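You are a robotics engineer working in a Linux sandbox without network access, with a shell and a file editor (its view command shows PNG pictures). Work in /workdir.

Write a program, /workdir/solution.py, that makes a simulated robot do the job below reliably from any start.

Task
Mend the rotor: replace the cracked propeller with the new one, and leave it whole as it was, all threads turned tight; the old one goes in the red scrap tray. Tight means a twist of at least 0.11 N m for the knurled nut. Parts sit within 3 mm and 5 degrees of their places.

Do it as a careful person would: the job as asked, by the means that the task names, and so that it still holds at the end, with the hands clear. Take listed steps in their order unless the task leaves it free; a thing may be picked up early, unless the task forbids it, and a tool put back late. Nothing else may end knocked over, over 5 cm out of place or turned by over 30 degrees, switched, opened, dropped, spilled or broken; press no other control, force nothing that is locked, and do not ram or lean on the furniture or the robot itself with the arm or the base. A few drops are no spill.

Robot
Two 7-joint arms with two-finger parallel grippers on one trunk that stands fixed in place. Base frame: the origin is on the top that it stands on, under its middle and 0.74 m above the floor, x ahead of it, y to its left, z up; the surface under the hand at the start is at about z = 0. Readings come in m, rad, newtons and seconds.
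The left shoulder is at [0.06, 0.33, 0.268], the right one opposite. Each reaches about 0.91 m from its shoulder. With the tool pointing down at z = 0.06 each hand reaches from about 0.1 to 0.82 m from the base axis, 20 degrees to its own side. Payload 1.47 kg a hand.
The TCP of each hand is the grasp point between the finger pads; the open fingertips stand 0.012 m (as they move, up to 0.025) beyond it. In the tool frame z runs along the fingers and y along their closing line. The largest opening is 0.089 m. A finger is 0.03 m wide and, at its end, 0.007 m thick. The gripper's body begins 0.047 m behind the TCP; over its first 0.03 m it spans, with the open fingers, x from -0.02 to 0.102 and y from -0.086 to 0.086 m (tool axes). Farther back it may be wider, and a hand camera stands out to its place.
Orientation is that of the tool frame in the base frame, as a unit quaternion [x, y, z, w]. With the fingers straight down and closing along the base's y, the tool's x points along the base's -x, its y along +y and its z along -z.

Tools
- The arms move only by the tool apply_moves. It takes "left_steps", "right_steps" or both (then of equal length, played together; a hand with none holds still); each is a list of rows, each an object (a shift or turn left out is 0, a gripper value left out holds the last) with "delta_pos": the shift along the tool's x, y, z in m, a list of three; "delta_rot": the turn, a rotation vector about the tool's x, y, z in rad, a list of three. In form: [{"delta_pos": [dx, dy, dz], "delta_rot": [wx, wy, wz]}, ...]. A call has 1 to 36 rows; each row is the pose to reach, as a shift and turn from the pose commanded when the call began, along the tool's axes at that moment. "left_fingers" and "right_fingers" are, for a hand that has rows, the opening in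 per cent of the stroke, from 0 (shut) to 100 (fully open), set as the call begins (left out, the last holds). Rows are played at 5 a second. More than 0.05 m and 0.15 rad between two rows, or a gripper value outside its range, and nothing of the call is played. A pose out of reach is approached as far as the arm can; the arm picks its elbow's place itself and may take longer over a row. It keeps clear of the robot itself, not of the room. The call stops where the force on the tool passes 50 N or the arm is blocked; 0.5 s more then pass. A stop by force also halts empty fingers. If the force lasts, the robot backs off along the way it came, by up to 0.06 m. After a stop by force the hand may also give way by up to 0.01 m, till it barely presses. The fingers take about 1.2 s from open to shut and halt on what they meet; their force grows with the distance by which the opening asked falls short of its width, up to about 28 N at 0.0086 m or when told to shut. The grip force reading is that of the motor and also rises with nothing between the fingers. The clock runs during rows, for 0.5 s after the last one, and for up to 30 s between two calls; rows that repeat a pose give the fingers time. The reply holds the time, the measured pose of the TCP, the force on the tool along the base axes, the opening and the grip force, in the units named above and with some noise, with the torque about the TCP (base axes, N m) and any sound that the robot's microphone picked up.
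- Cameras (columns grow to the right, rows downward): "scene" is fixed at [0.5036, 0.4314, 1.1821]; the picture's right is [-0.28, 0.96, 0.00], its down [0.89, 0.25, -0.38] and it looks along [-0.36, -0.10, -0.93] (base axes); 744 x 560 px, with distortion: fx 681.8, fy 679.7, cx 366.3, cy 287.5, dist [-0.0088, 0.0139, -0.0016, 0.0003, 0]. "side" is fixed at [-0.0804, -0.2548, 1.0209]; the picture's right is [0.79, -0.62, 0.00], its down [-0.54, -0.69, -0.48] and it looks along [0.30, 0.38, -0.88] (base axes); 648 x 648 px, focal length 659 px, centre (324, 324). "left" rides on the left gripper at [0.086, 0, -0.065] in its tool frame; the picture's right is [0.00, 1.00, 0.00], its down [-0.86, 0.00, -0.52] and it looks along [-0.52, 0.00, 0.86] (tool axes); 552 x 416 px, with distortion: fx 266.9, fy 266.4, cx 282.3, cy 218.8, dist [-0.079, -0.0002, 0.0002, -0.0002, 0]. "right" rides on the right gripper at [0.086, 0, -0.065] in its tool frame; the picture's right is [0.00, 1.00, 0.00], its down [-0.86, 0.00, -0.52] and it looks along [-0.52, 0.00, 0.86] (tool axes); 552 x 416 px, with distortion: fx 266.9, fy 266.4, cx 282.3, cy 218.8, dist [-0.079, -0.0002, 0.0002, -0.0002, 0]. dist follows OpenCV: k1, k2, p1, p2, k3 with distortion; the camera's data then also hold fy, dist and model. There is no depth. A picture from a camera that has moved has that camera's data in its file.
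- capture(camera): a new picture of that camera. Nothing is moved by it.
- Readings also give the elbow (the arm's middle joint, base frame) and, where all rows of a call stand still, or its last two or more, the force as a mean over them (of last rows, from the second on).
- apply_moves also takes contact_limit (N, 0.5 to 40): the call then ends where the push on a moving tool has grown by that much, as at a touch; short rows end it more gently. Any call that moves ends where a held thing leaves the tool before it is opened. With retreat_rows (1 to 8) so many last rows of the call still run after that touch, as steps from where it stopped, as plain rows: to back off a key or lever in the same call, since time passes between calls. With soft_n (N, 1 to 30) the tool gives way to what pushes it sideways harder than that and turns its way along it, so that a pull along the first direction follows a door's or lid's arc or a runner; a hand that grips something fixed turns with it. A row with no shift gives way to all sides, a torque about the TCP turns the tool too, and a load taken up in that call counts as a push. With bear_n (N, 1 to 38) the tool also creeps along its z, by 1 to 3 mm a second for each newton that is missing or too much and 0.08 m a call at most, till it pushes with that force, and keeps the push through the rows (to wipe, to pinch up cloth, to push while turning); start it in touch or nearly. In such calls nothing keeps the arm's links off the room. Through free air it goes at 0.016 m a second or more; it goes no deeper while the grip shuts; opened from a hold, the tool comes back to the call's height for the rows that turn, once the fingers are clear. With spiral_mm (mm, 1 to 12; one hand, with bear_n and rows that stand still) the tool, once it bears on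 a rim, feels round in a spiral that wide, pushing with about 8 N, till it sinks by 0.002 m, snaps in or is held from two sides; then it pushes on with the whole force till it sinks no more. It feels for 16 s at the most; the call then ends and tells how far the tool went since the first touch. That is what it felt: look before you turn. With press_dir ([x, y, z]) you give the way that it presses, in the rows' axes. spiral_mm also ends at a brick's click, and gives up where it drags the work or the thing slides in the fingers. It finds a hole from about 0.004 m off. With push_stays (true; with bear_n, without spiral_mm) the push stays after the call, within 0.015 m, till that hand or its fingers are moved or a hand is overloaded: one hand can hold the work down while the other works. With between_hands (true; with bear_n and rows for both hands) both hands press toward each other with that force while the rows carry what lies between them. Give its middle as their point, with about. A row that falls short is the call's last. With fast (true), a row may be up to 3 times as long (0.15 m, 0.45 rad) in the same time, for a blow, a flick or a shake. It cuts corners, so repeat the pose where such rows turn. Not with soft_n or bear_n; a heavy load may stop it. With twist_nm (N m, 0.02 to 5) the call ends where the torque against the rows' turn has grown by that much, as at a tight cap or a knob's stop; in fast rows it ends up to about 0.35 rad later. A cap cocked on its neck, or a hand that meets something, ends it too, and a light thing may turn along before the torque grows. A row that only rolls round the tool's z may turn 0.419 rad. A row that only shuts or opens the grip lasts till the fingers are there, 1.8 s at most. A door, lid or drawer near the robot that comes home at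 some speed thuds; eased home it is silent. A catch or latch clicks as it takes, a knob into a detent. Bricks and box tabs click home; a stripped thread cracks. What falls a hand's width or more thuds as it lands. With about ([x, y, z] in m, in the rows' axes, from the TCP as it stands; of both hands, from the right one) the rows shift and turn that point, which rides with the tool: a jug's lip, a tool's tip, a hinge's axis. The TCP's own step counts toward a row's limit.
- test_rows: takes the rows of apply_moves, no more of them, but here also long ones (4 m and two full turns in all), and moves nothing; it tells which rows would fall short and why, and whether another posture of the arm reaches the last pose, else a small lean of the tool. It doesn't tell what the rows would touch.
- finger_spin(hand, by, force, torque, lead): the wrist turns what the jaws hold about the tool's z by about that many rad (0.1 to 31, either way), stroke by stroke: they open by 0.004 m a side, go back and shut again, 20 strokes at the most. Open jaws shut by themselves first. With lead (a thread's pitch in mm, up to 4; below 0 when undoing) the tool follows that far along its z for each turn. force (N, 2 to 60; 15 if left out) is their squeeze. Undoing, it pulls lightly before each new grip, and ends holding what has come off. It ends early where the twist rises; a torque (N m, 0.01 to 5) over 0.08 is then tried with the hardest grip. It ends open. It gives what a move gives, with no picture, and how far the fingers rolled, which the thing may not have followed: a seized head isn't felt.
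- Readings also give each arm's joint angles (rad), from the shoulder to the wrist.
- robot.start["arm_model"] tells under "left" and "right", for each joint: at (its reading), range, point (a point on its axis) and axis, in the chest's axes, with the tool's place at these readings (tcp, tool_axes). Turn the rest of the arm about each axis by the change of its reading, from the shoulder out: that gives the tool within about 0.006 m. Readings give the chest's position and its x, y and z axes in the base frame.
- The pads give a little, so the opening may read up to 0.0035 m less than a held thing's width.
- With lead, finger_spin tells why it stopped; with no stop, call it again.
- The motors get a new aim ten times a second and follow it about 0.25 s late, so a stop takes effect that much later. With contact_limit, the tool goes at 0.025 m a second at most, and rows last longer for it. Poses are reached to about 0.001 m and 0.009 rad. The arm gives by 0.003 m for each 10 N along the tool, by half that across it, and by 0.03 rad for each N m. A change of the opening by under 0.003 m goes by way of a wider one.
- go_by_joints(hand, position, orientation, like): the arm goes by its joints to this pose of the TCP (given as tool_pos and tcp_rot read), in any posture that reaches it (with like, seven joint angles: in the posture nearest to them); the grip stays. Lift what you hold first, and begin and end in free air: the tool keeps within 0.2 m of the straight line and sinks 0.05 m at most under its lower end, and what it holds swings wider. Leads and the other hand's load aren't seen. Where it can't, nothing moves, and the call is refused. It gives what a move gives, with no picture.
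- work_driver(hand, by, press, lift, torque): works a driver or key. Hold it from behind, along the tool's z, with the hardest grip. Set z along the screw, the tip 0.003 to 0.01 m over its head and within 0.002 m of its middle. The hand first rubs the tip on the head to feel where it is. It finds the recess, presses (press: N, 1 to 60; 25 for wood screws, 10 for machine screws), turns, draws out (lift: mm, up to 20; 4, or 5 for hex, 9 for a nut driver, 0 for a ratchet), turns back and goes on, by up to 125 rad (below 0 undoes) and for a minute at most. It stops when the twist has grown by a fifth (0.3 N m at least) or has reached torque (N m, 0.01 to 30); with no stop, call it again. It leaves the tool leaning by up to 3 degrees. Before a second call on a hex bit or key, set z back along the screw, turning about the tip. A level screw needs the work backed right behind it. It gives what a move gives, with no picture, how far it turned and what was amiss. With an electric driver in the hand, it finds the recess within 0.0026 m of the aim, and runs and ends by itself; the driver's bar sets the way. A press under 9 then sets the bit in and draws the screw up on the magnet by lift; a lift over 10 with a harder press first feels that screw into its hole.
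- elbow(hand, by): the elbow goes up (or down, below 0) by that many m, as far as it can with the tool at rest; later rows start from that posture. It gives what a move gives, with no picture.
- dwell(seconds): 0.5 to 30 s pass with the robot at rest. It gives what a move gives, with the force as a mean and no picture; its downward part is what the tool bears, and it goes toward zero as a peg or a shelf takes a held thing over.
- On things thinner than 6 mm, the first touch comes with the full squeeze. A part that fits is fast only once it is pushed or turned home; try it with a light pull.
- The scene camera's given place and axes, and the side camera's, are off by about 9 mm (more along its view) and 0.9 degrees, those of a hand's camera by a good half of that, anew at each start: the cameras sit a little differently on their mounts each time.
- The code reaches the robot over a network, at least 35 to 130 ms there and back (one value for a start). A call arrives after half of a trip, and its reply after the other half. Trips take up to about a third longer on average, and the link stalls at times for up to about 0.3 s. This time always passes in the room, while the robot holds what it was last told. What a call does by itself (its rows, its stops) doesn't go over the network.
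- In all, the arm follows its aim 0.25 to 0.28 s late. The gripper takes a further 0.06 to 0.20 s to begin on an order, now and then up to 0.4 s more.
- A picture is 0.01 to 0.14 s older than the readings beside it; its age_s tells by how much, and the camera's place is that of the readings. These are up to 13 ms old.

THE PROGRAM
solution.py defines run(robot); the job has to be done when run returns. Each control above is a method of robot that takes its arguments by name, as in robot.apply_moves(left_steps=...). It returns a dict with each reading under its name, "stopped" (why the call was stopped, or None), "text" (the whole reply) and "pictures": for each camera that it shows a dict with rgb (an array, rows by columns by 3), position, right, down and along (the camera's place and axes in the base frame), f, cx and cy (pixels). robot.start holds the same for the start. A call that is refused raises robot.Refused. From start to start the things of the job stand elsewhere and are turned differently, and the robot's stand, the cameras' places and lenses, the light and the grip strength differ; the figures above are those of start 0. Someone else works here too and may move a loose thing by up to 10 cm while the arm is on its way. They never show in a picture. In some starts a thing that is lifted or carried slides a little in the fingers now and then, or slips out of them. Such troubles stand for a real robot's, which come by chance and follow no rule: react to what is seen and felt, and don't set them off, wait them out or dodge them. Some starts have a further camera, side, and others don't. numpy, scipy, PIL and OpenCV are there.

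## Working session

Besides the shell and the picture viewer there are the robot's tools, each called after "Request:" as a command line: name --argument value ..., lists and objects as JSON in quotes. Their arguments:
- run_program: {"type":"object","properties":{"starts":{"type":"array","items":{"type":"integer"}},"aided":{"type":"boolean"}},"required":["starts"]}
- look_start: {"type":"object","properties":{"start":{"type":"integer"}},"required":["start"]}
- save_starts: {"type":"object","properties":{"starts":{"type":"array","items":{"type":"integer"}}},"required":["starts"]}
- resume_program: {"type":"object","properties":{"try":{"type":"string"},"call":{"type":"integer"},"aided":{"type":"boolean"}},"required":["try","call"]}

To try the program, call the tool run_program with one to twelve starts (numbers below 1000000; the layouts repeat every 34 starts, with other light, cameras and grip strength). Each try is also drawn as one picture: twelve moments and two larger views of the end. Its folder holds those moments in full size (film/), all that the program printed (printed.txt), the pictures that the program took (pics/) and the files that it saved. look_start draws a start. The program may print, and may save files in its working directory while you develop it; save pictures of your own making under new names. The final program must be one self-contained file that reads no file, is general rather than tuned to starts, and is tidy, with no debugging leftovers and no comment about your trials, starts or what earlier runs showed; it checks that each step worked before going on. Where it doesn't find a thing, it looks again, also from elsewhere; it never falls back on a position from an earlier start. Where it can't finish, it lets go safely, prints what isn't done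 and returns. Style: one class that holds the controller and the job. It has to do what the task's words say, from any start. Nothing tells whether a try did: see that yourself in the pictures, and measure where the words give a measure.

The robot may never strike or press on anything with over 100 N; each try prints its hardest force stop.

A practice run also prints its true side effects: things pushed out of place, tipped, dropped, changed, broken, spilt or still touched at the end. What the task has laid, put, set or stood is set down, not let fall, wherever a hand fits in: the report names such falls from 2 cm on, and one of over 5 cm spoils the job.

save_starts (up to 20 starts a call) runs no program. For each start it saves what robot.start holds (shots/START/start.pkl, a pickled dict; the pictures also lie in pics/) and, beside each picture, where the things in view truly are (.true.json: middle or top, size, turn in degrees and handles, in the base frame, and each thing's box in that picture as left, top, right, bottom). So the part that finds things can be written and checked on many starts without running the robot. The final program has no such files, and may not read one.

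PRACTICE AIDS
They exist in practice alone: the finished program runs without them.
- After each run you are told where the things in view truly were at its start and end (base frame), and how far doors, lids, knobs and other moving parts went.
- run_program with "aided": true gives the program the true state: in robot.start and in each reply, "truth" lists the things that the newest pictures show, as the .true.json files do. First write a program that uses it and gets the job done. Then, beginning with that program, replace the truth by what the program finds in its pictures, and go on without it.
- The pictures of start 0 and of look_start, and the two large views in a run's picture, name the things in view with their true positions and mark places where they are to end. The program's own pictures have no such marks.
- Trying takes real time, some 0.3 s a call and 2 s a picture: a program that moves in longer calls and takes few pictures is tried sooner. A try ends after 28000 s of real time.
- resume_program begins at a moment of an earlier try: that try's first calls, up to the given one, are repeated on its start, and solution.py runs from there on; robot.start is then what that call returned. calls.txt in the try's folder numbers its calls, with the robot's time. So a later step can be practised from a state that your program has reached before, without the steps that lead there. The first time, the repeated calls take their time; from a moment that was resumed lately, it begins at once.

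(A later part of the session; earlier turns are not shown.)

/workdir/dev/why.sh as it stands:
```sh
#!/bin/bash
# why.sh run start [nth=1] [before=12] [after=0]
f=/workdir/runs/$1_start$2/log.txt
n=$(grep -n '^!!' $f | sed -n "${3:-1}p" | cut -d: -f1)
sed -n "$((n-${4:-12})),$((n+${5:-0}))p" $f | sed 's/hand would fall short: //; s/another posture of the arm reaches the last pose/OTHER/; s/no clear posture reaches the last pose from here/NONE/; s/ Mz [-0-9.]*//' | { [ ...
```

```bash
cd /workdir; grep -n '^!!' runs/059_start123/log.txt; W=220 dev/why.sh 059 123 11 30 25
```

```text
82:!! INJECT spinner
84:!! park: RuntimeError the spinner slipped out of the fingers
284:!! INJECT first nut
286:!! park: RuntimeError the first nut slipped out of the fingers
333:!! INJECT first nut
335:!! park: RuntimeError the first nut slipped out of the fingers
596:!! INJECT cracked propeller
598:!! scrap: RuntimeError the cracked propeller slipped out of the fingers
678:!! INJECT cracked propeller
680:!! scrap: RuntimeError the cracked propeller slipped out of the fingers
744:!! set_down: RuntimeError the cracked propeller did not come to rest on the bench
760:!! set_down: RuntimeError the cracked propeller did not come to rest on the bench
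780:!! set_down: RuntimeError the cracked propeller did not come to rest on the bench
792:!! set_down: RuntimeError the cracked propeller did not come to rest on the bench
811:!! set_down: RuntimeError the cracked propeller did not come to rest on the bench
830:!! set_down: RuntimeError the cracked propeller did not come to rest on the bench
#626 t=1047 L n=14  [0.4644, 0.6765, 0.3189] psi -5.2 F [0.7, -0.7, 0.4] op 0.0888
#627 capture left
#629 t=1051 L n=14  [0.4645, 0.6764, 0.3194] psi -94.1 F [0.4, -0.3, 0.3] op 0.0888
#630 capture left
   = spot [left,left,left,left] cracked propeller [0.4642 0.6767] 0.2500 0.0000 -> [0.6999,[0.2326 0.6916 0.2   ]]
   = spot [left,left,left,left] cracked propeller [0.4642 0.6767] 0.2500 0.0150 -> [0.7548,[0.228  0.6907 0.2   ]]
   = spot [left,left,left,left] cracked propeller [0.4642 0.6767] 0.2500 0.0300 -> [0.6891,[0.2244 0.6852 0.2   ]]
   = spot [left,left,left,left] cracked propeller [0.4642 0.6767] 0.2500 0.0450 -> [0.5517,[0.229  0.6861 0.2   ]]
   = search cracked propeller -> [[0.228  0.6907 0.2   ],0.0150]
   = locate cracked propeller -> [[0.228  0.6907 0.2   ],0.0000]
#631 t=1055 L n=5 {'f': 49.44} [0.4646, 0.6764, 0.3193] psi -94.1 F [-0.4, -0.3, 0.1] op 0.0441
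#633 t=1058 L n=7  [0.3543, 0.6849, 0.319] psi -41.5 F [-0.8, -0.2, -0.3] op 0.0441
#634 t=1060 L n=7  [0.2425, 0.6924, 0.3199] psi 11.5 F [-0.1, 0.9, 0.6] op 0.0441
#635 t=1062 L n=6  [0.2429, 0.6934, 0.1695] psi 11.4 F [0.2, 0.0, -0.6] op 0.0441
#636 t=1064 L n=5 {'f': 49.44} [0.2428, 0.6933, 0.1696] psi 11.2 F [0.1, -0.2, 0.2] op 0.0441
#637 t=1069 L n=5 {'cl': 5} [0.2421, 0.6934, 0.0536] psi 11.3 F [0.2, 0.7, 1.0] op 0.0445 ['row 5 (left hand): touch']
>> grasp cracked propeller -0.0120
#638 t=1072 L n=5 {'f': 0.0} [0.2428, 0.6943, 0.055] psi 11.4 F [0.1, 1.6, 3.3] op 0.0262
#639 t=1076 L n=20 {'cl': 8} [0.2424, 0.6933, 0.0836] psi 11.4 F [-0.6, 0.2, -0.3] op 0.0262
>> park
   = free_places cracked propeller {'left'} -> [[0.3    0.6    1.5755],[0.34   0.62   1.3137],[0.3    0.64   1.5755],[0.34   0.66   1.3137],[0.26   0.06   0.0047]]
#640 t=1078 L n=3  [0.243, 0.6924, 0.1697] psi 11.4 F [-0.7, -0.7, -1.1] op 0.0262
#642 t=1081 L n=5  [0.2717, 0.6465, 0.1709] psi 50.7 F [0.0, 0.9, -0.4] op 0.0262
#643 t=1083 L n=7  [0.3007, 0.5993, 0.1702] psi 90.0 F [-0.3, -0.1, -1.1] op 0.0262
>> set_down
>> lower 0.0000
#644 t=1088 L n=3 {'cl': 4} [0.3005, 0.5996, 0.082] psi 90.0 F [-0.3, 1.3, -0.6] op 0.0262
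#645 t=1095 L n=33 {'cl': 3} [0.2998, 0.6003, 0.0336] psi 90.0 F [-0.7, -1.1, 1.4] op 0.026
#646 t=1096 L n=5  [0.2995, 0.5997, 0.1709] psi 90.0 F [0.7, -0.7, -0.2] op 0.026
!! set_down: RuntimeError the cracked propeller did not come to rest on the bench
>> park
   = free_places cracked propeller {'left'} -> [[0.26   0.06   0.0047],[0.     0.56   1.3137],[0.44   0.68   6.0261],[-0.04    0.54    1.3137],[ 0.2    -0.16    6.0261]]
#648 t=1099 L n=5  [0.301, 0.5999, 0.3201] psi 90.0 F [0.5, -0.4, -0.5] op 0.026
#649 t=1101 L n=7  [0.2875, 0.4195, 0.3204] psi 60.3 F [-0.5, -0.2, -0.1] op 0.026
#651 t=1104 L n=7  [0.2743, 0.2398, 0.3205] psi 30.3 F [0.6, 0.7, -0.6] op 0.026
#653 t=1108 L n=7  [0.2602, 0.0593, 0.322] psi 0.3 F [0.3, 0.8, -0.7] op 0.026
#655 t=1110 L n=7  [0.2604, 0.0604, 0.1706] psi 0.5 F [0.2, 0.3, -0.2] op 0.026
>> set_down
>> lower 0.0000
#656 t=1115 L n=3 {'cl': 4} [0.261, 0.06, 0.0811] psi 0.3 F [0.9, 0.0, -0.3] op 0.026
#657 t=1122 L n=33 {'cl': 3} [0.2607, 0.0598, 0.0341] psi 0.5 F [-0.2, -0.9, 2.4] op 0.026
#658 t=1123 L n=5  [0.2604, 0.0614, 0.1709] psi 0.3 F [-0.4, -1.6, 0.2] op 0.026
!! set_down: RuntimeError the cracked propeller did not come to rest on the bench
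>> park
   = free_places cracked propeller {'left'} -> [[0.     0.56   1.3137],[0.44   0.68   6.0261],[-0.04    0.54    1.3137],[ 0.2    -0.16    6.0261],[ 0.24   -0.16    6.0261]]
#661 t=1128 L n=5  [0.26, 0.0598, 0.3211] psi 0.3 F [0.7, 0.4, 0.1] op 0.026
#663 t=1131 L n=7  [0.2591, 0.246, 0.3201] psi 25.3 F [-0.3, -0.2, -0.7] op 0.026
#664 t=1133 L n=7  [0.2599, 0.4342, 0.3208] psi 50.3 F [-0.6, -1.2, -0.2] op 0.026
#666 t=1136 L n=7  [0.2599, 0.6211, 0.3199] psi 75.2 F [0.7, 0.1, -0.2] op 0.026
```

```bash
cd /workdir; grep -n '^!!' runs/059_start121/log.txt; W=220 dev/why.sh 059 121 7 30 25
```

```text
386:!! INJECT cracked propeller
388:!! scrap: RuntimeError the cracked propeller slipped out of the fingers
423:!! grasp: RuntimeError the cracked propeller is not between the fingers
657:!! INJECT plate
659:!! fit: RuntimeError the plate slipped out of the fingers
736:!! grasp: RuntimeError the plate is not between the fingers
783:!! set_down: RuntimeError the plate did not come to rest on the bench
795:!! set_down: RuntimeError the plate did not come to rest on the bench
803:!! set_down: RuntimeError the plate did not come to rest on the bench
812:!! set_down: RuntimeError the plate did not come to rest on the bench
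821:!! set_down: RuntimeError the plate did not come to rest on the bench
830:!! set_down: RuntimeError the plate did not come to rest on the bench
#644 capture right
   = spot [right,right,right,right] plate [0.2166 0.177 ] 0.2500 0.0000 -> [0.8687,[0.2132 0.1749 0.5312]]
   = spot [right,right,right,right] plate [0.2166 0.177 ] 0.2500 0.0150 -> [0.8407,[0.2132 0.1749 0.5312]]
   = spot [right,right,right,right] plate [0.2166 0.177 ] 0.2500 0.0300 -> [0.7379,[0.2138 0.1741 0.7969]]
   = spot [right,right,right,right] plate [0.2166 0.177 ] 0.2500 0.0450 -> [0.6299,[0.2138 0.1741 0.7969]]
   = spot [right,right,right,right] plate [0.2166 0.177 ] 0.2500 0.0600 -> [0.5120,[0.2132 0.1749 0.5312]]
   = spot [right,right,right,right] plate [0.2166 0.177 ] 0.2500 0.0750 -> [0.4065,[0.2132 0.1749 0.5312]]
   = search plate -> [[0.2132 0.1749 0.5312],0.0000]
   = locate plate -> [[0.2132 0.1749 0.5312],0.0000]
#645 t=1074 R n=5 {'f': 89.89} [0.217, 0.1769, 0.3184] psi -152.7 F [-0.3, 0.5, 0.3] op 0.0801
#647 t=1075 R n=1  [0.209, 0.172, 0.3191] psi -152.7 F [0.4, -0.5, 0.0] op 0.0801
#648 t=1077 R n=4  [0.2088, 0.1723, 0.1702] psi -149.5 F [-0.3, -0.3, 0.7] op 0.0801
#649 t=1078 R n=3  [0.2003, 0.1666, 0.1693] psi -149.5 F [0.5, -0.8, -0.3] op 0.0801
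#650 t=1080 R n=5 {'f': 49.44} [0.2004, 0.1666, 0.1693] psi -149.5 F [0.0, -0.4, 0.1] op 0.044
#651 t=1087 R n=5 {'cl': 5} [0.1997, 0.1663, 0.0236] psi -149.5 F [0.7, -0.7, 1.7] op 0.044 ['row 5: touch']
>> grasp plate -0.0120
#652 t=1089 R n=5 {'f': 0.0} [0.2008, 0.1671, 0.0253] psi -149.5 F [0.2, -0.6, 4.5] op 0.0241
#653 t=1094 R n=20 {'cl': 8} [0.1998, 0.1667, 0.0542] psi -149.4 F [0.3, 0.0, 0.4] op 0.0241
#654 t=1096 R n=4  [0.2001, 0.167, 0.1704] psi -149.5 F [0.2, 0.0, -1.1] op 0.0241
#656 t=1098 R n=5  [0.2205, 0.0926, 0.1701] psi 170.8 F [0.2, -0.3, -0.5] op 0.0241
#657 t=1100 R n=7  [0.2398, 0.0195, 0.17] psi 131.8 F [-0.2, 0.2, -1.0] op 0.0241
>> set_down 0.5000
#658 t=1101 R n=1  [0.2398, 0.0195, 0.1698] psi 131.4 F [0.7, -0.1, -0.7] op 0.0241
#659 t=1102 R n=1  [0.2399, 0.0195, 0.1706] psi 131.4 F [-0.4, 0.3, -0.8] op 0.0241
#660 t=1103 R n=1  [0.2398, 0.02, 0.1703] psi 131.3 F [-0.3, -0.5, 0.6] op 0.0241
#661 t=1103 R n=1  [0.24, 0.02, 0.1703] psi 131.4 F [-0.5, -0.8, -0.5] op 0.0241
>> lower 0.0000
#662 t=1108 R n=4 {'cl': 4} [0.2398, 0.0199, 0.0667] psi 131.3 F [-0.4, -1.4, -0.4] op 0.0241 ['row 4: touch']
#663 t=1110 R n=4  [0.2411, 0.0193, 0.1703] psi 131.4 F [0.2, 1.0, 0.5] op 0.0241
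!! set_down: RuntimeError the plate did not come to rest on the bench
>> park
   = free_places plate {'right'} -> [[0.16   0.08   4.4473],[ 0.34    0.08   -1.0504],[ 0.34   0.04  -1.574],[ 0.34   0.    -1.574],[ 0.54   0.06  -1.574]]
#664 t=1111 R n=1  [0.2406, 0.0195, 0.1696] psi 131.3 F [-0.2, 0.5, -0.3] op 0.0241
#665 t=1112 R n=1  [0.2406, 0.0189, 0.1694] psi 131.8 F [0.2, 0.7, -0.5] op 0.0241
#666 t=1113 R n=1  [0.2405, 0.0194, 0.1703] psi 131.5 F [0.9, -0.3, 0.0] op 0.0241
#667 t=1114 R n=1  [0.2404, 0.0193, 0.1698] psi 131.3 F [0.6, -0.2, 0.0] op 0.0241
#669 t=1116 R n=7  [0.1604, 0.0791, 0.1707] psi 164.7 F [0.8, 0.1, 0.5] op 0.0241
>> set_down
>> lower 0.0000
#670 t=1122 R n=4 {'cl': 4} [0.1594, 0.0791, 0.0574] psi 164.7 F [-0.5, -0.7, -0.5] op 0.0241 ['row 4: touch']
#671 t=1123 R n=4  [0.1596, 0.0779, 0.1693] psi 164.7 F [-0.6, -0.7, 0.8] op 0.0241
!! set_down: RuntimeError the plate did not come to rest on the bench
>> park
   = free_places plate {'right'} -> [[ 0.34    0.08   -1.0504],[ 0.34   0.04  -1.574],[ 0.34   0.    -1.574],[ 0.54   0.06  -1.574],[0.56   0.1    3.6619]]
#673 t=1127 R n=8  [0.3406, 0.0802, 0.1692] psi -150.3 F [-0.7, -0.3, 0.3] op 0.0241
>> set_down
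>> lower 0.0000
#674 t=1132 R n=4 {'cl': 4} [0.3412, 0.079, 0.0568] psi -150.3 F [0.2, 0.0, 0.4] op 0.0241 ['row 4: touch']
#675 t=1134 R n=4  [0.3397, 0.0795, 0.1705] psi -150.2 F [-0.9, 0.1, -0.3] op 0.0241
!! set_down: RuntimeError the plate did not come to rest on the bench
>> park
   = free_places plate {'right'} -> [[ 0.54   0.06  -1.574],[ 0.32   -0.02    4.1855],[0.56   0.1    3.6619],[0.52   0.02   4.4473],[ 0.58   0.06  -1.574]]
#677 t=1136 R n=4  [0.4403, 0.0694, 0.1701] psi -165.3 F [0.6, 0.7, -0.2] op 0.0241
#678 t=1138 R n=6  [0.5399, 0.0593, 0.1704] psi -179.9 F [0.1, 0.6, -0.5] op 0.0241
>> set_down
```

```bash
cd /workdir; grep -n '^!!' runs/059_start118/log.txt | tail -12; W=220 dev/why.sh 059 118 13 5 150 | grep -v 'spot .*0.0[34679][05]0 ->'
```

```text
559:!! INJECT cracked propeller
561:!! scrap: RuntimeError the cracked propeller slipped out of the fingers
752:!! INJECT new propeller
754:!! fit: RuntimeError the new propeller slipped out of the fingers
1137:!! INJECT spinner
1139:!! fit: RuntimeError the spinner slipped out of the fingers
1206:!! grasp: RuntimeError the spinner is not between the fingers
1295:!! pick_up: RuntimeError the spinner does not show where it was
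1370:!! search: RuntimeError the spinner is not in sight
1441:!! search: RuntimeError the spinner is not in sight
1516:!! search: RuntimeError the spinner is not in sight
1588:!! search: RuntimeError the spinner is not in sight
#1000 t=1774 L n=5 {'f': 60.67} [0.4056, 0.2656, 0.1715] psi -150.3 F [-0.1, -0.2, 0.6] op 0.0538
#1001 t=1779 L n=4 {'cl': 5} [0.4023, 0.2672, 0.0766] psi -150.2 F [-0.7, 0.1, 0.1] op 0.0538 ['row 4 (left hand): touch']
>> grasp spinner -0.0120
#1002 t=1782 L n=5 {'f': 0.0} [0.402, 0.2672, 0.0763] psi -149.8 F [-0.1, 0.1, 0.0] op 0.002
#1003 t=1784 L n=5 {'f': 60.67} [0.4021, 0.2672, 0.0762] psi -149.8 F [-0.2, -0.4, -0.6] op 0.0535
!! grasp: RuntimeError the spinner is not between the fingers
>> fit spinner
>> retrieve spinner
>> grope spinner
#1004 t=1786 L n=3  [0.4052, 0.27, 0.1725] psi -149.8 F [0.3, 0.2, 0.4] op 0.0535
#1005 t=1788 L n=5 {'f': 100.0} [0.4051, 0.2699, 0.1723] psi -149.8 F [-0.8, 0.1, 0.4] op 0.0887
#1007 t=1790 L n=4  [0.4032, 0.2689, 0.3202] psi -149.9 F [-0.5, 0.3, -0.3] op 0.0887
#1008 t=1792 L n=6  [0.4201, 0.2675, 0.3198] psi -102.8 F [0.4, 0.3, 0.1] op 0.0887
#1009 t=1794 L n=6  [0.4376, 0.2672, 0.3192] psi -55.9 F [-0.3, 1.0, 0.5] op 0.0887
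#1010 t=1796 L n=8  [0.4535, 0.2687, 0.3187] psi -9.1 F [-0.4, -0.8, 1.8] op 0.0887
#1012 t=1801 L n=19  [0.4548, 0.268, 0.319] psi -143.6 F [0.2, -0.9, 0.7] op 0.0887
#1013 capture left
   T spinner [0.411, 0.306, 0.028] -165.0 147;
#1015 t=1805 L n=14  [0.4549, 0.2684, 0.3197] psi -54.6 F [-0.7, 0.5, -0.3] op 0.0887
#1016 capture left
#1018 t=1808 L n=14  [0.4555, 0.267, 0.3194] psi 36.8 F [-0.5, -0.5, 0.2] op 0.0887
#1019 capture left
#1021 t=1812 L n=14  [0.4545, 0.2675, 0.3189] psi 125.9 F [-1.0, -0.3, 0.8] op 0.0887
#1022 capture left
   = spot [left,left,left,left] spinner [0.4161 0.2743] 0.2500 0.0000 -> [0.8513,[0.3961 0.3043 0.    ]]
   = spot [left,left,left,left] spinner [0.4161 0.2743] 0.2500 0.0150 -> [0.8771,[0.4011 0.3043 0.    ]]
   = search spinner -> [[0.4011 0.3043 0.    ],0.0150]
>> roll_upright [0.4011 0.3043 0.    ]
#1023 t=1814 L n=5 {'f': 100.0} [0.455, 0.2676, 0.3198] psi 125.9 F [-0.5, -0.4, -0.4] op 0.0887
#1025 t=1816 L n=5  [0.4556, 0.2766, 0.318] psi 93.2 F [0.2, 0.3, -0.2] op 0.0887
#1026 t=1818 L n=5  [0.4569, 0.2841, 0.3195] psi 60.7 F [-0.4, -0.1, 0.0] op 0.0887
#1027 t=1819 L n=1  [0.4566, 0.2841, 0.3203] psi 60.7 F [-0.5, -0.1, 0.2] op 0.0887
#1028 t=1820 L n=5  [0.4575, 0.2917, 0.3203] psi 28.2 F [0.2, 0.7, -0.2] op 0.0887
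#1029 t=1822 L n=7  [0.4595, 0.2999, 0.3196] psi -4.2 F [0.3, -0.3, 0.1] op 0.0887
#1031 t=1827 L n=19  [0.4594, 0.2997, 0.3199] psi 130.3 F [-0.5, -0.9, -0.2] op 0.0887
#1032 capture left
#1034 t=1831 L n=14  [0.4581, 0.3008, 0.3201] psi 41.5 F [-0.3, 0.0, -0.5] op 0.0887
#1035 capture left
#1037 t=1834 L n=14  [0.4591, 0.2997, 0.3196] psi -50.1 F [1.0, -0.3, -0.2] op 0.0887
#1038 capture left
#1040 t=1838 L n=14  [0.4578, 0.3008, 0.3189] psi -139.0 F [-0.2, 0.4, -0.4] op 0.0887
#1041 capture left
   = hollow_side [left,left,left,left] [0.4011 0.3043 0.    ] -> None
   = locate spinner -> [[0.4011 0.3043 0.    ],0.0000]
#1042 t=1841 L n=5 {'f': 60.67} [0.4579, 0.3009, 0.3188] psi -139.0 F [0.3, -0.2, 0.6] op 0.0537
#1044 t=1844 L n=1  [0.4229, 0.2987, 0.3191] psi -144.3 F [-0.9, 0.0, -0.3] op 0.0537
#1045 t=1845 L n=1  [0.4226, 0.2977, 0.3199] psi -144.3 F [0.3, 0.3, -0.2] op 0.0537
#1046 t=1846 L n=1  [0.3876, 0.2971, 0.3194] psi -149.8 F [0.0, 0.5, -0.4] op 0.0537
#1047 t=1848 L n=6  [0.3841, 0.2971, 0.1715] psi -150.2 F [0.2, -0.2, -0.5] op 0.0537
#1048 t=1850 L n=5 {'f': 60.67} [0.3851, 0.2974, 0.1708] psi -150.2 F [0.0, -1.0, -0.3] op 0.0537
#1049 t=1855 L n=4 {'cl': 5} [0.3856, 0.2962, 0.0683] psi -150.2 F [1.0, -0.6, 2.0] op 0.0537
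#1050 t=1856 L n=3 {'cl': 4} [0.3868, 0.2973, 0.063] psi -150.2 F [-0.5, -0.9, 2.8] op 0.0537
>> grasp spinner -0.0120
#1051 t=1858 L n=5 {'f': 0.0} [0.3868, 0.2976, 0.0622] psi -150.2 F [0.9, -0.7, -1.0] op 0.013
#1052 t=1863 L n=20 {'cl': 8} [0.3884, 0.2974, 0.0918] psi -150.2 F [-0.4, 0.9, 0.4] op 0.013
>> park
   = free_places spinner {'right', 'left'} -> [[0.36   0.16   3.3954],[0.34   0.08   5.7516],[ 0.16   0.06  -0.008],[ 0.24   0.04  -0.008],[ 0.28   0.04  -0.008]]
#1053 t=1865 L n=3  [0.3863, 0.2967, 0.1706] psi -150.2 F [-0.3, -0.1, -0.8] op 0.013
#1055 t=1867 L n=3  [0.3187, 0.2602, 0.1701] psi -157.7 F [0.0, -0.6, -0.3] op 0.013
#1056 t=1868 L n=6  [0.359, 0.1574, 0.171] psi -165.4 F [-0.8, -0.6, -0.8] op 0.013
>> set_down
>> lower 0.0000
#1057 t=1872 L n=3 {'cl': 4} [0.3588, 0.1584, 0.0865] psi -165.4 F [-0.1, -0.4, -0.7] op 0.013
#1058 t=1877 L n=33 {'cl': 3} [0.359, 0.1598, 0.0625] psi -165.4 F [0.7, -0.5, 1.5] op 0.013 ['row 19 (left hand): touch']
#1059 t=1879 L n=5 {'f': 60.67} [0.3588, 0.1609, 0.0625] psi -165.4 F [0.1, 0.2, -0.1] op 0.0528
#1060 t=1880 L n=4  [0.3595, 0.1609, 0.1085] psi -165.4 F [0.8, -0.2, -0.1] op 0.0528
#1061 t=1882 L n=2  [0.3584, 0.1587, 0.1702] psi -165.4 F [-0.6, -0.5, 0.4] op 0.0528
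>> pick_up spinner
#1063 t=1884 L n=4  [0.36, 0.1608, 0.296] psi -165.4 F [0.3, 0.3, 0.1] op 0.0528
#1064 t=1885 L n=4  [0.3575, 0.1595, 0.4191] psi -165.4 F [0.0, -0.3, 0.4] op 0.0528
#1065 t=1887 L n=7  [0.3659, 0.2129, 0.4202] psi -116.1 F [-0.1, 0.5, -0.9] op 0.0528
#1066 t=1889 L n=7  [0.371, 0.2663, 0.4197] psi -66.6 F [-0.3, -1.3, -0.1] op 0.0528
#1067 t=1891 L n=7  [0.3769, 0.3191, 0.4203] psi -17.2 F [-0.6, 0.0, -1.5] op 0.0528
#1068 t=1893 L n=7  [0.3823, 0.3712, 0.4208] psi 32.0 F [0.3, -1.1, 0.0] op 0.0528
#1069 t=1895 L n=7  [0.3881, 0.425, 0.4194] psi 81.4 F [0.1, -0.3, 0.7] op 0.0528
#1070 t=1897 L n=7  [0.3952, 0.4779, 0.4194] psi 130.6 F [0.1, -0.3, -0.2] op 0.0528
#1071 t=1900 L n=9  [0.4001, 0.5324, 0.4203] psi 179.9 F [-0.3, -0.5, 0.0] op 0.0528
#1072 t=1904 go_byL n=0  [0.2157, 0.8637, 0.4135] psi 74.1 F [0.5, 0.0, -0.4] op 0.0528
#1073 t=1906 R n=5 {'f': 60.67} [0.5242, -0.2128, 0.4002] psi 14.5 F [-0.4, -0.1, 0.3] op 0.0539
#1075 t=1908 R n=6  [0.4828, -0.1195, 0.3974] psi 59.7 F [0.0, 0.2, -0.8] op 0.0539
#1076 t=1910 R n=6  [0.4408, -0.0273, 0.4002] psi 104.7 F [0.0, 0.0, 0.7] op 0.0539
#1077 t=1912 R n=6  [0.3987, 0.0645, 0.4001] psi 149.7 F [0.5, -0.3, 0.8] op 0.0539
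#1078 t=1914 R n=6  [0.3581, 0.1582, 0.3996] psi -165.3 F [-0.1, -0.1, -0.5] op 0.0539
#1079 t=1915 R n=3  [0.359, 0.1574, 0.2874] psi -165.5 F [0.1, 0.0, -0.5] op 0.0539
#1080 t=1916 R n=5  [0.3573, 0.1564, 0.1729] psi -165.5 F [-0.2, 0.4, 0.1] op 0.0539
#1081 capture right
   T spinner [0.229, 0.843, 0.376] 33.0 141; rotor leaflet [0.529, 0.28, 0.133] -89.0 0;
   = measure right spinner [ 0.3599  0.1597 -2.8877] -> None
!! pick_up: RuntimeError the spinner does not show where it was
>> fit spinner
>> retrieve spinner
>> grope spinner
#1082 t=1919 R n=5 {'f': 100.0} [0.3582, 0.158, 0.1719] psi -165.5 F [-0.1, 0.2, 0.0] op 0.0892
#1084 t=1920 R n=2  [0.3178, 0.1376, 0.1706] psi -165.5 F [0.8, 1.2, 0.1] op 0.0892
#1085 t=1922 R n=6  [0.3182, 0.1397, 0.2212] psi 149.1 F [0.0, 0.3, -0.6] op 0.0892
#1086 t=1924 R n=6  [0.3179, 0.1394, 0.2712] psi 104.2 F [-0.2, 0.1, 0.0] op 0.0892
#1087 t=1926 R n=6  [0.3186, 0.1395, 0.3215] psi 58.4 F [-0.4, -0.8, 0.3] op 0.0892
#1088 t=1928 R n=4  [0.3593, 0.1575, 0.3213] psi 58.7 F [-0.3, -0.2, 0.2] op 0.0892
#1090 t=1932 R n=19  [0.3584, 0.1579, 0.3195] psi -166.6 F [-0.2, 0.3, -0.4] op 0.0892
#1091 capture right
#1093 t=1936 R n=14  [0.3576, 0.1582, 0.3207] psi 104.5 F [-0.1, 0.1, -0.2] op 0.0892
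#1094 capture right
#1096 t=1940 R n=14  [0.3571, 0.1584, 0.3204] psi 12.7 F [0.1, -0.4, -0.1] op 0.0892
#1097 capture right
#1099 t=1944 R n=14  [0.3575, 0.1592, 0.3205] psi -75.9 F [-0.1, 0.2, 0.1] op 0.0892
#1100 capture right
#1101 t=1946 R n=5 {'f': 100.0} [0.3575, 0.1593, 0.3205] psi -75.9 F [-0.6, 0.0, 0.5] op 0.0892
#1103 t=1947 R n=4  [0.4003, 0.1385, 0.322] psi -46.5 F [-0.1, -0.3, -0.4] op 0.0892
#1104 t=1949 R n=4  [0.4399, 0.1197, 0.3209] psi -17.1 F [0.4, 0.6, -0.1] op 0.0892
#1105 t=1950 R n=1  [0.4401, 0.1188, 0.3212] psi -17.1 F [-0.2, 0.4, 0.2] op 0.0892
#1106 t=1951 R n=4  [0.4813, 0.0997, 0.3208] psi 12.6 F [0.4, -0.3, 0.1] op 0.0892
#1107 t=1953 R n=6  [0.5221, 0.0816, 0.3211] psi 41.5 F [0.0, -0.4, 0.2] op 0.0892
#1109 t=1957 R n=19  [0.5225, 0.0807, 0.3207] psi -92.8 F [0.1, -0.1, 0.4] op 0.0892
#1110 capture right
#1112 t=1961 R n=14  [0.5226, 0.0802, 0.3204] psi -4.1 F [1.4, -0.3, 0.5] op 0.0892
#1113 capture right
#1115 t=1965 R n=14  [0.5223, 0.0811, 0.3198] psi 87.6 F [-0.1, 0.2, 0.3] op 0.0892
#1116 capture right
#1118 t=1968 R n=14  [0.5232, 0.0812, 0.3204] psi 176.4 F [0.3, 0.4, -0.2] op 0.0892
#1119 capture right
#1120 t=1971 R n=5 {'f': 100.0} [0.5232, 0.0812, 0.3204] psi 176.4 F [-0.4, 0.2, -0.4] op 0.0892
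#1122 t=1973 R n=7  [0.4083, 0.1624, 0.3197] psi 122.1 F [0.2, 0.3, 0.7] op 0.0892
#1123 t=1974 R n=1  [0.408, 0.1625, 0.3185] psi 122.4 F [-0.6, -0.1, 0.9] op 0.0892
#1124 t=1976 R n=9  [0.2901, 0.2437, 0.32] psi 67.8 F [-0.5, -0.5, 0.1] op 0.0892
#1126 t=1981 R n=19  [0.2935, 0.2439, 0.3204] psi -66.6 F [0.0, 0.4, -0.7] op 0.0892
#1127 capture right
   T spinner [0.229, 0.842, 0.376] 33.0 141;
#1129 t=1984 R n=14  [0.294, 0.2439, 0.3194] psi 22.3 F [0.7, 0.5, -1.4] op 0.0892
#1130 capture right
   T spinner [0.229, 0.843, 0.376] 33.0 141;
#1132 t=1988 R n=14  [0.2938, 0.2434, 0.3199] psi 114.2 F [0.9, 0.4, -0.4] op 0.0892
#1133 capture right
   T spinner [0.229, 0.842, 0.376] 33.0 141;
#1135 t=1992 R n=14  [0.2921, 0.2451, 0.3205] psi -157.3 F [0.5, -0.8, 0.0] op 0.0892
#1136 capture right
#1137 t=1994 R n=5 {'f': 100.0} [0.2934, 0.2444, 0.3206] psi -157.3 F [0.3, 0.1, -0.6] op 0.0892
#1139 t=1996 R n=5  [0.242, 0.2109, 0.3187] psi 163.1 F [0.3, -0.2, -0.1] op 0.0892
#1140 t=1998 R n=5  [0.1925, 0.1741, 0.32] psi 123.5 F [0.1, 0.7, 0.1] op 0.0892
#1141 t=2000 R n=5  [0.1398, 0.1388, 0.3202] psi 84.1 F [0.1, 0.2, 1.3] op 0.0892
#1142 t=2001 R n=3  [0.1082, 0.1605, 0.3184] psi 84.2 F [0.1, -1.2, 0.9] op 0.0892
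#1144 t=2005 R n=19  [0.1096, 0.1616, 0.3206] psi -50.2 F [1.1, 0.9, 0.2] op 0.0892
#1145 capture right
#1147 t=2009 R n=14  [0.1089, 0.1611, 0.3202] psi 38.5 F [0.6, -0.3, 0.3] op 0.0892
#1148 capture right
#1150 t=2013 R n=14  [0.1086, 0.161, 0.3197] psi 130.3 F [0.6, 0.4, 0.1] op 0.0892
#1151 capture right
#1153 t=2016 R n=14  [0.1097, 0.1616, 0.3205] psi -140.8 F [-0.8, 0.3, 0.3] op 0.0892
#1154 capture right
#1155 t=2019 R n=5 {'f': 100.0} [0.1096, 0.1615, 0.3205] psi -140.8 F [0.0, 0.9, 0.3] op 0.0892
#1157 t=2021 R n=3  [0.1988, 0.1391, 0.3189] psi -140.8 F [-0.2, 0.0, 0.0] op 0.0892
```

View /workdir/runs/059_start118/film.png

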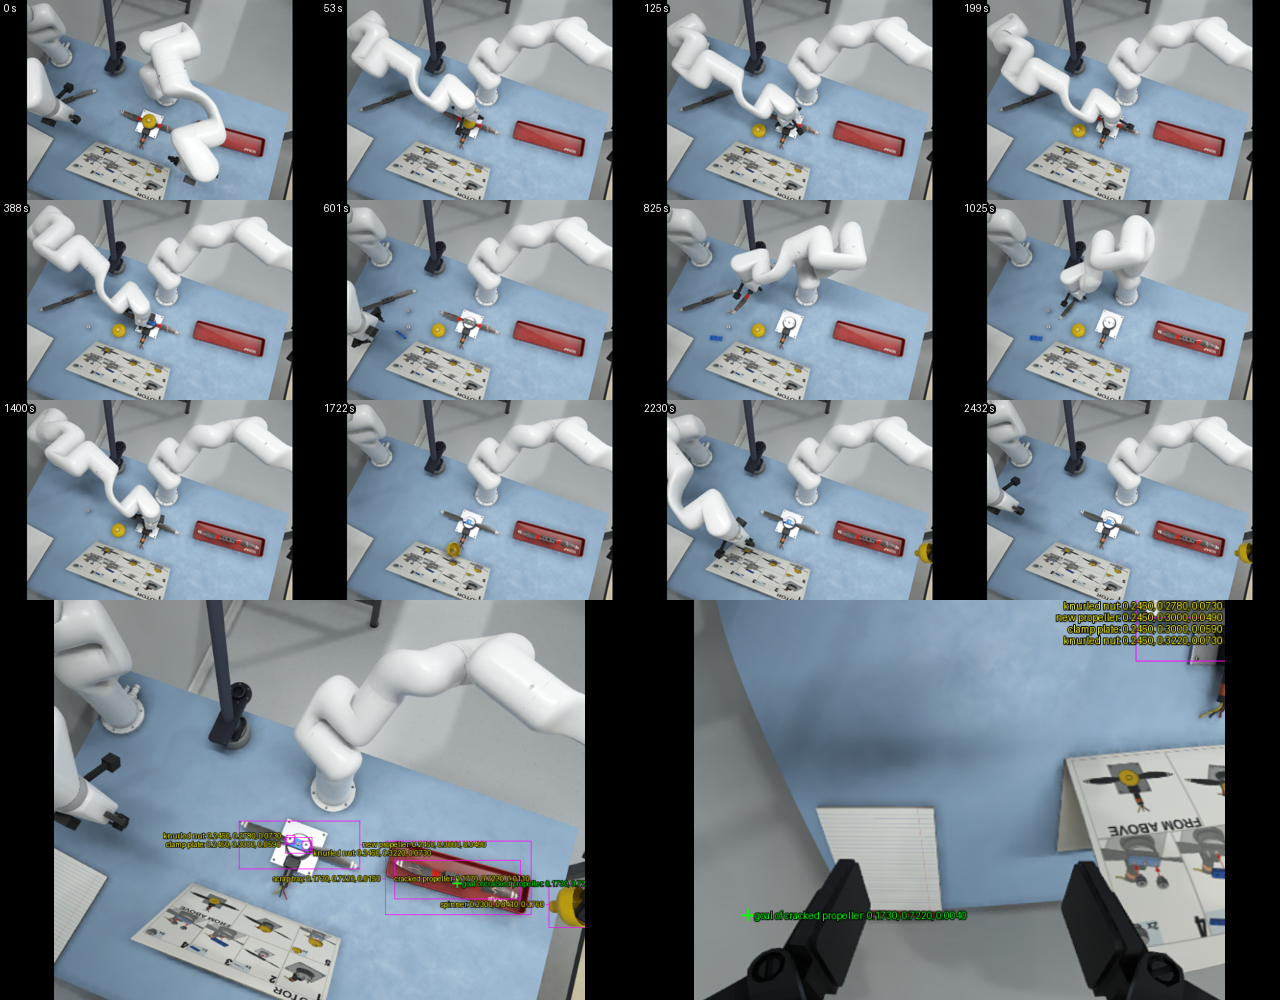

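```bash
cd /workdir; for s in 112 113 115 116 117 118 120 123; do echo == $s; grep -n 'T .*spinner\|hollow_side\|^>> wipe\|!! .*spinner\|locate spinner\|>> grasp spinner' runs/059_start$s/log.txt | sed 's/\(T \).*\(spinner [^;]*\);.*/\1\2/; s/\[right,right,right,right\]/4R/; s/\[left,left,left,left\]/4L/' | cut -c1-120 | awk '{k=$0; sub(/^[0-9]*:/,"",k); if(k!=p) print; p=k}' | head -45; done
```

```text
== 112
7:   T spinner [0.245, 0.3, 0.091] -90.0 0
76:>> grasp spinner 0.0640
83:!! INJECT spinner
85:!! park: RuntimeError the spinner slipped out of the fingers
93:   T spinner [0.315, 0.079, 0.025] -158.0 133
121:   = hollow_side 4R [0.306  0.0843 0.    ] -> [-0.7303  0.6831]
122:   = locate spinner -> [[0.306  0.0843 0.    ],0.0000]
130:>> grasp spinner -0.0120
133:!! grasp: RuntimeError the spinner is not between the fingers
145:   T spinner [0.337, 0.103, 0.025] -106.0 133
173:   = hollow_side 4R [0.331  0.0943 0.    ] -> [-0.5059 -0.8626]
174:>> wipe [0.3588 0.1417] [-0.0506 -0.0863] 0.0500
189:   T spinner [0.302, 0.035, 0.024] -104.0 132
203:   = locate spinner -> [[0.296  0.0243 0.    ],0.0000]
210:>> grasp spinner -0.0120
218:!! park: RuntimeError the spinner slipped out of the fingers
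227:   T spinner [0.247, -0.028, 0.025] 164.0 133
262:   = hollow_side 4R [ 0.255 -0.02   0.   ] -> [0.5092 0.8606]
263:>> wipe [ 0.227  -0.0673] [0.0509 0.0861] 0.0500
278:   T spinner [0.268, 0.046, 0.025] 169.0 133
292:   = locate spinner -> [[0.27 0.06 0.  ],0.0000]
299:>> grasp spinner -0.0120
302:!! grope: RuntimeError the spinner slipped out of the fingers
312:   T spinner [0.364, 0.11, 0.028] 123.0 0
342:   = hollow_side 4R [0.3593 0.1097 0.    ] -> None
343:   = locate spinner -> [[0.3593 0.1097 0.    ],0.0000]
351:>> grasp spinner -0.0120
378:   T spinner [0.376, -0.04, 0.028] -56.0 0
1265:   = hollow_side 4R [ 0.375  -0.0399  0.    ] -> None
1266:   = locate spinner -> [[ 0.375  -0.0399  0.    ],0.0000]
1274:>> grasp spinner -0.0120
1298:   T spinner [0.36, 0.181, 0.028] -176.0 0
1307:>> grasp spinner 0.0000
== 113
7:   T spinner [0.245, 0.3, 0.091] -90.0 0
75:>> grasp spinner 0.0640
81:!! INJECT spinner
83:!! park: RuntimeError the spinner slipped out of the fingers
91:   T spinner [0.251, 0.29, 0.097] -92.0 21
106:   = locate spinner -> [[0.246  0.2946 0.    ],0.0640]
113:>> grasp spinner 0.0520
123:!! INJECT spinner
125:!! park: RuntimeError the spinner slipped out of the fingers
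135:   T spinner [0.306, 0.118, 0.028] 117.0 0
163:   = hollow_side 4R [0.3065 0.1162 0.    ] -> None
164:   = locate spinner -> [[0.3065 0.1162 0.    ],0.0000]
173:>> grasp spinner -0.0120
200:   T spinner [0.341, 0.1, 0.028] 58.0 0
598:   T spinner [0.341, 0.099, 0.028] 59.0 0
1252:   = hollow_side 4R [0.34   0.0999 0.    ] -> None
1253:   = locate spinner -> [[0.34   0.0999 0.    ],0.0000]
1259:>> grasp spinner -0.0120
1281:   T spinner [0.159, 0.08, 0.028] -122.0 0
1289:>> grasp spinner 0.0000
== 115
7:   T spinner [0.245, 0.25, 0.091] -90.0 0
79:>> grasp spinner 0.0640
85:!! INJECT spinner
87:!! park: RuntimeError the spinner slipped out of the fingers
94:   T spinner [0.429, 0.134, 0.025] -130.0 133
124:   = hollow_side 4R [0.4401 0.1348 0.    ] -> [ 0.9807 -0.1956]
125:   = locate spinner -> [[0.4401 0.1348 0.    ],0.0000]
131:>> grasp spinner -0.0120
134:!! grasp: RuntimeError the spinner is not between the fingers
145:   T spinner [0.432, 0.136, 0.024] -140.0 132
175:   = hollow_side 4R [0.4401 0.1298 0.    ] -> [ 0.7353 -0.6778]
176:   = locate spinner -> [[0.4401 0.1298 0.    ],0.0000]
184:>> grasp spinner -0.0120
192:!! INJECT spinner
194:!! park: RuntimeError the spinner slipped out of the fingers
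202:   T spinner [0.496, 0.435, 0.024] -113.0 132
264:   = hollow_side 4L [0.5052 0.4457 0.    ] -> [0.9435 0.3313]
265:>> wipe [0.4533 0.4274] [0.0944 0.0331] 0.0500
280:   T spinner [0.51, 0.441, 0.024] -113.0 132
294:   = locate spinner -> [[0.5202 0.4407 0.    ],0.0000]
300:>> grasp spinner -0.0120
337:   T spinner [0.387, 0.099, 0.028] -148.0 180
1014:>> wipe_base
1016:>> wipe [0.2833 0.2908] [0.0352 0.0355] 0.0060
1027:>> wipe [0.2041 0.2904] [-0.0355  0.0352] 0.0060
1035:>> wipe [0.2045 0.2112] [-0.0352 -0.0355] 0.0060
1048:>> wipe [0.2837 0.2116] [ 0.0355 -0.0352] 0.0060
1140:   T spinner [0.413, 0.115, 0.024] 159.0 132
1147:>> wipe_base
1149:>> wipe [0.2833 0.2908] [0.0352 0.0355] 0.0060
1160:>> wipe [0.2041 0.2904] [-0.0355  0.0352] 0.0060
1168:>> wipe [0.2045 0.2112] [-0.0352 -0.0355] 0.0060
1182:>> wipe [0.2837 0.2116] [ 0.0355 -0.0352] 0.0060
1274:>> wipe_base
1276:>> wipe [0.2833 0.2908] [0.0352 0.0355] 0.0060
1286:>> wipe [0.2041 0.2904] [-0.0355  0.0352] 0.0060
1294:>> wipe [0.2045 0.2112] [-0.0352 -0.0355] 0.0060
1307:>> wipe [0.2837 0.2116] [ 0.0355 -0.0352] 0.0060
1392:>> wipe_base
1394:>> wipe [0.2833 0.2908] [0.0352 0.0355] 0.0060
1405:>> wipe [0.2041 0.2904] [-0.0355  0.0352] 0.0060
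1413:>> wipe [0.2045 0.2112] [-0.0352 -0.0355] 0.0060
1428:>> wipe [0.2837 0.2116] [ 0.0355 -0.0352] 0.0060
1515:>> wipe_base
1517:>> wipe [0.2833 0.2908] [0.0352 0.0355] 0.0060
== 116
7:   T spinner [0.245, 0.25, 0.091] -90.0 0
78:>> grasp spinner 0.0640
85:!! INJECT spinner
87:!! park: RuntimeError the spinner slipped out of the fingers
94:   T spinner [0.21, -0.059, 0.028] -91.0 0
133:   = hollow_side 4L [ 0.2101 -0.0557  0.    ] -> None
134:   = locate spinner -> [[ 0.2101 -0.0557  0.    ],0.0000]
140:>> grasp spinner -0.0120
176:   T spinner [0.459, -0.08, 0.028] 134.0 0
268:>> wipe_base
270:>> wipe [0.2854 0.2894] [0.0356 0.0351] 0.0060
282:>> wipe [0.2062 0.29  ] [-0.0351  0.0356] 0.0060
290:>> wipe [0.2057 0.2108] [-0.0356 -0.0351] 0.0060
304:>> wipe [0.2849 0.2102] [ 0.0351 -0.0356] 0.0060
1288:   = hollow_side 4R [ 0.4599 -0.08    0.    ] -> None
1289:   = locate spinner -> [[ 0.4599 -0.08    0.    ],0.0000]
1295:>> grasp spinner -0.0120
1304:!! INJECT spinner
1306:!! park: RuntimeError the spinner slipped out of the fingers
1317:   T spinner [0.416, 0.09, 0.025] 148.0 133
1347:   = hollow_side 4R [0.411  0.0788 0.    ] -> [-0.972  -0.2349]
1348:>> wipe [0.4645 0.0917] [-0.0972 -0.0235] 0.0500
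1368:   T spinner [0.341, 0.078, 0.024] 143.0 132
1382:   = locate spinner -> [[0.331  0.0738 0.    ],0.0000]
1389:>> grasp spinner -0.0120
1409:   T spinner [0.362, 0.102, 0.024] 87.0 132
1416:!! pick_up: RuntimeError the spinner is hemmed in
1428:   T spinner [0.361, 0.101, 0.024] 89.0 132
1456:   = hollow_side 4R [0.3493 0.1039 0.    ] -> [-0.8541  0.52  ]
1457:   = locate spinner -> [[0.3493 0.1039 0.    ],0.0000]
1464:>> grasp spinner -0.0120
1486:   T spinner [0.386, 0.147, 0.028] -42.0 180
1500:!! pick_up: RuntimeError the spinner is hemmed in
1513:   T spinner [0.385, 0.148, 0.028] -42.0 180
1528:   = locate spinner -> [[0.3854 0.1469 0.    ],0.0150]
1535:>> grasp spinner 0.0030
1538:!! grasp: RuntimeError the spinner is not between the fingers
1550:   T spinner [0.384, 0.16, 0.025] -27.0 133
1578:   = hollow_side 4R [0.3804 0.1469 0.    ] -> [-0.1442 -0.9895]
1579:>> wipe [0.3883 0.2013] [-0.0144 -0.099 ] 0.0500
1598:   T spinner [0.369, 0.082, 0.024] -31.0 132
1612:   = locate spinner -> [[0.3704 0.0669 0.    ],0.0000]
1622:>> grasp spinner -0.0120
1642:   T spinner [0.336, 0.105, 0.025] -82.0 133
1655:!! pick_up: RuntimeError the spinner does not show where it was
== 117
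7:   T spinner [0.195, 0.3, 0.091] -90.0 0
77:>> grasp spinner 0.0640
83:!! INJECT spinner
85:!! park: RuntimeError the spinner slipped out of the fingers
93:   T spinner [0.377, 0.335, 0.025] -157.0 133
130:   = hollow_side 4L [0.3905 0.3322 0.    ] -> [ 0.8018 -0.5976]
131:   = locate spinner -> [[0.3905 0.3322 0.    ],0.0000]
148:>> grasp spinner -0.0120
151:!! grope: RuntimeError the spinner slipped out of the fingers
164:   T spinner [0.414, 0.335, 0.024] 48.0 133
194:   = hollow_side 4L [0.4086 0.3412 0.    ] -> [0.0416 0.9991]
195:   = locate spinner -> [[0.4086 0.3412 0.    ],0.0000]
204:>> grasp spinner -0.0120
239:   T spinner [0.287, 0.133, 0.024] -53.0 132
1369:   = hollow_side 4R [0.3001 0.13   0.    ] -> [ 0.9951 -0.0984]
1370:>> wipe [0.2453 0.1354] [ 0.0995 -0.0098] 0.0500
1385:   T spinner [0.344, 0.129, 0.024] -50.0 132
1399:   = locate spinner -> [[0.3601 0.13   0.    ],0.0000]
1406:>> grasp spinner -0.0120
1409:!! grasp: RuntimeError the spinner is not between the fingers
1421:   T spinner [0.344, 0.127, 0.025] -46.0 133
1451:   = hollow_side 4R [0.3551 0.125  0.    ] -> [ 0.9799 -0.1993]
1452:   = locate spinner -> [[0.3551 0.125  0.    ],0.0000]
1459:>> grasp spinner -0.0120
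1462:!! grasp: RuntimeError the spinner is not between the fingers
1475:   T spinner [0.341, 0.086, 0.025] -82.0 133
1505:   = hollow_side 4R [0.3551 0.085  0.    ] -> [ 0.9686 -0.2488]
1506:   = locate spinner -> [[0.3551 0.085  0.    ],0.0000]
1518:>> grasp spinner -0.0120
1540:   T spinner [0.304, 0.181, 0.024] 142.0 132
1544:!! pick_up: RuntimeError the spinner does not show where it was
1580:   = hollow_side 4R [0.2951 0.175  0.    ] -> [-0.8937 -0.4486]
1581:   = locate spinner -> [[0.2951 0.175  0.    ],0.0000]
1586:>> grasp spinner -0.0120
1606:   T spinner [0.346, 0.113, 0.025] -107.0 133
1624:!! pick_up: RuntimeError the spinner does not show where it was
1664:   = hollow_side 4R [0.3562 0.1071 0.    ] -> [ 0.7985 -0.602 ]
1665:   = locate spinner -> [[0.3562 0.1071 0.    ],0.0000]
1672:>> grasp spinner -0.0120
1679:!! INJECT spinner
1681:!! park: RuntimeError the spinner slipped out of the fingers
1690:   T spinner [0.251, 0.179, 0.028] 105.0 0
1719:   = hollow_side 4R [0.2494 0.1775 0.    ] -> None
1720:   = locate spinner -> [[0.2494 0.1775 0.    ],0.0000]
1727:>> grasp spinner -0.0120
== 118
7:   T spinner [0.245, 0.3, 0.091] -90.0 0
75:>> grasp spinner 0.0640
91:   T spinner [0.34, 0.161, 0.028] -155.0 0
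285:   T spinner [0.34, 0.158, 0.028] -158.0 0
1129:>> grasp spinner 0.0000
1137:!! INJECT spinner
1139:!! fit: RuntimeError the spinner slipped out of the fingers
1150:   T spinner [0.412, 0.264, 0.025] -158.0 135
1189:   = hollow_side 4L [0.4161 0.2743 0.    ] -> [-0.5583  0.8296]
1190:   = locate spinner -> [[0.4161 0.2743 0.    ],0.0000]
1203:>> grasp spinner -0.0120
1206:!! grasp: RuntimeError the spinner is not between the fingers
1218:   T spinner [0.411, 0.306, 0.028] -165.0 147
1248:   = hollow_side 4L [0.4011 0.3043 0.    ] -> None
1249:   = locate spinner -> [[0.4011 0.3043 0.    ],0.0000]
1258:>> grasp spinner -0.0120
1293:   T spinner [0.229, 0.843, 0.376] 33.0 141
1295:!! pick_up: RuntimeError the spinner does not show where it was
1333:   T spinner [0.229, 0.842, 0.376] 33.0 141
1336:   T spinner [0.229, 0.843, 0.376] 33.0 141
1339:   T spinner [0.229, 0.842, 0.376] 33.0 141
1365:   T spinner [0.229, 0.842, 0.376] 33.0 140
1370:!! search: RuntimeError the spinner is not in sight
1396:   T spinner [0.229, 0.842, 0.376] 34.0 140
1401:   T spinner [0.23, 0.842, 0.376] 34.0 140
1441:!! search: RuntimeError the spinner is not in sight
1496:   T spinner [0.23, 0.841, 0.376] 34.0 140
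1499:   T spinner [0.23, 0.842, 0.376] 34.0 140
1502:   T spinner [0.23, 0.841, 0.376] 34.0 140
1516:!! search: RuntimeError the spinner is not in sight
1587:   T spinner [0.231, 0.841, 0.376] 34.0 140
1588:!! search: RuntimeError the spinner is not in sight
== 120
7:   T spinner [0.195, 0.25, 0.091] -90.0 0
78:>> grasp spinner 0.0640
84:!! INJECT spinner
86:!! park: RuntimeError the spinner slipped out of the fingers
94:   T spinner [0.253, 0.108, 0.028] -114.0 0
124:   = hollow_side 4R [0.2507 0.106  0.    ] -> None
125:   = locate spinner -> [[0.2507 0.106  0.    ],0.0000]
134:>> grasp spinner -0.0120
154:   T spinner [0.302, 0.12, 0.028] -144.0 0
559:   T spinner [0.342, 0.157, 0.028] -144.0 0
816:   = hollow_side 4R [0.34 0.16 0.  ] -> None
817:   = locate spinner -> [[0.34 0.16 0.  ],0.0000]
828:>> grasp spinner -0.0120
850:   T spinner [0.298, 0.122, 0.028] 5.0 0
858:>> grasp spinner 0.0000
== 123
8:   T spinner [0.195, 0.3, 0.091] -90.0 0
74:>> grasp spinner 0.0640
82:!! INJECT spinner
84:!! park: RuntimeError the spinner slipped out of the fingers
91:   T spinner [0.339, 0.191, 0.025] -157.0 133
121:   = hollow_side 4R [0.3447 0.176  0.    ] -> [-0.3678 -0.9299]
122:>> wipe [0.3649 0.2271] [-0.0368 -0.093 ] 0.0500
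142:   T spinner [0.303, 0.121, 0.024] -160.0 132
156:   = locate spinner -> [[0.2997 0.106  0.    ],0.0000]
164:>> grasp spinner -0.0120
191:   T spinner [0.32, 0.156, 0.024] 48.0 132
293:   T spinner [0.296, 0.131, 0.025] 12.0 133
655:   T spinner [0.303, 0.142, 0.025] 23.0 133
```

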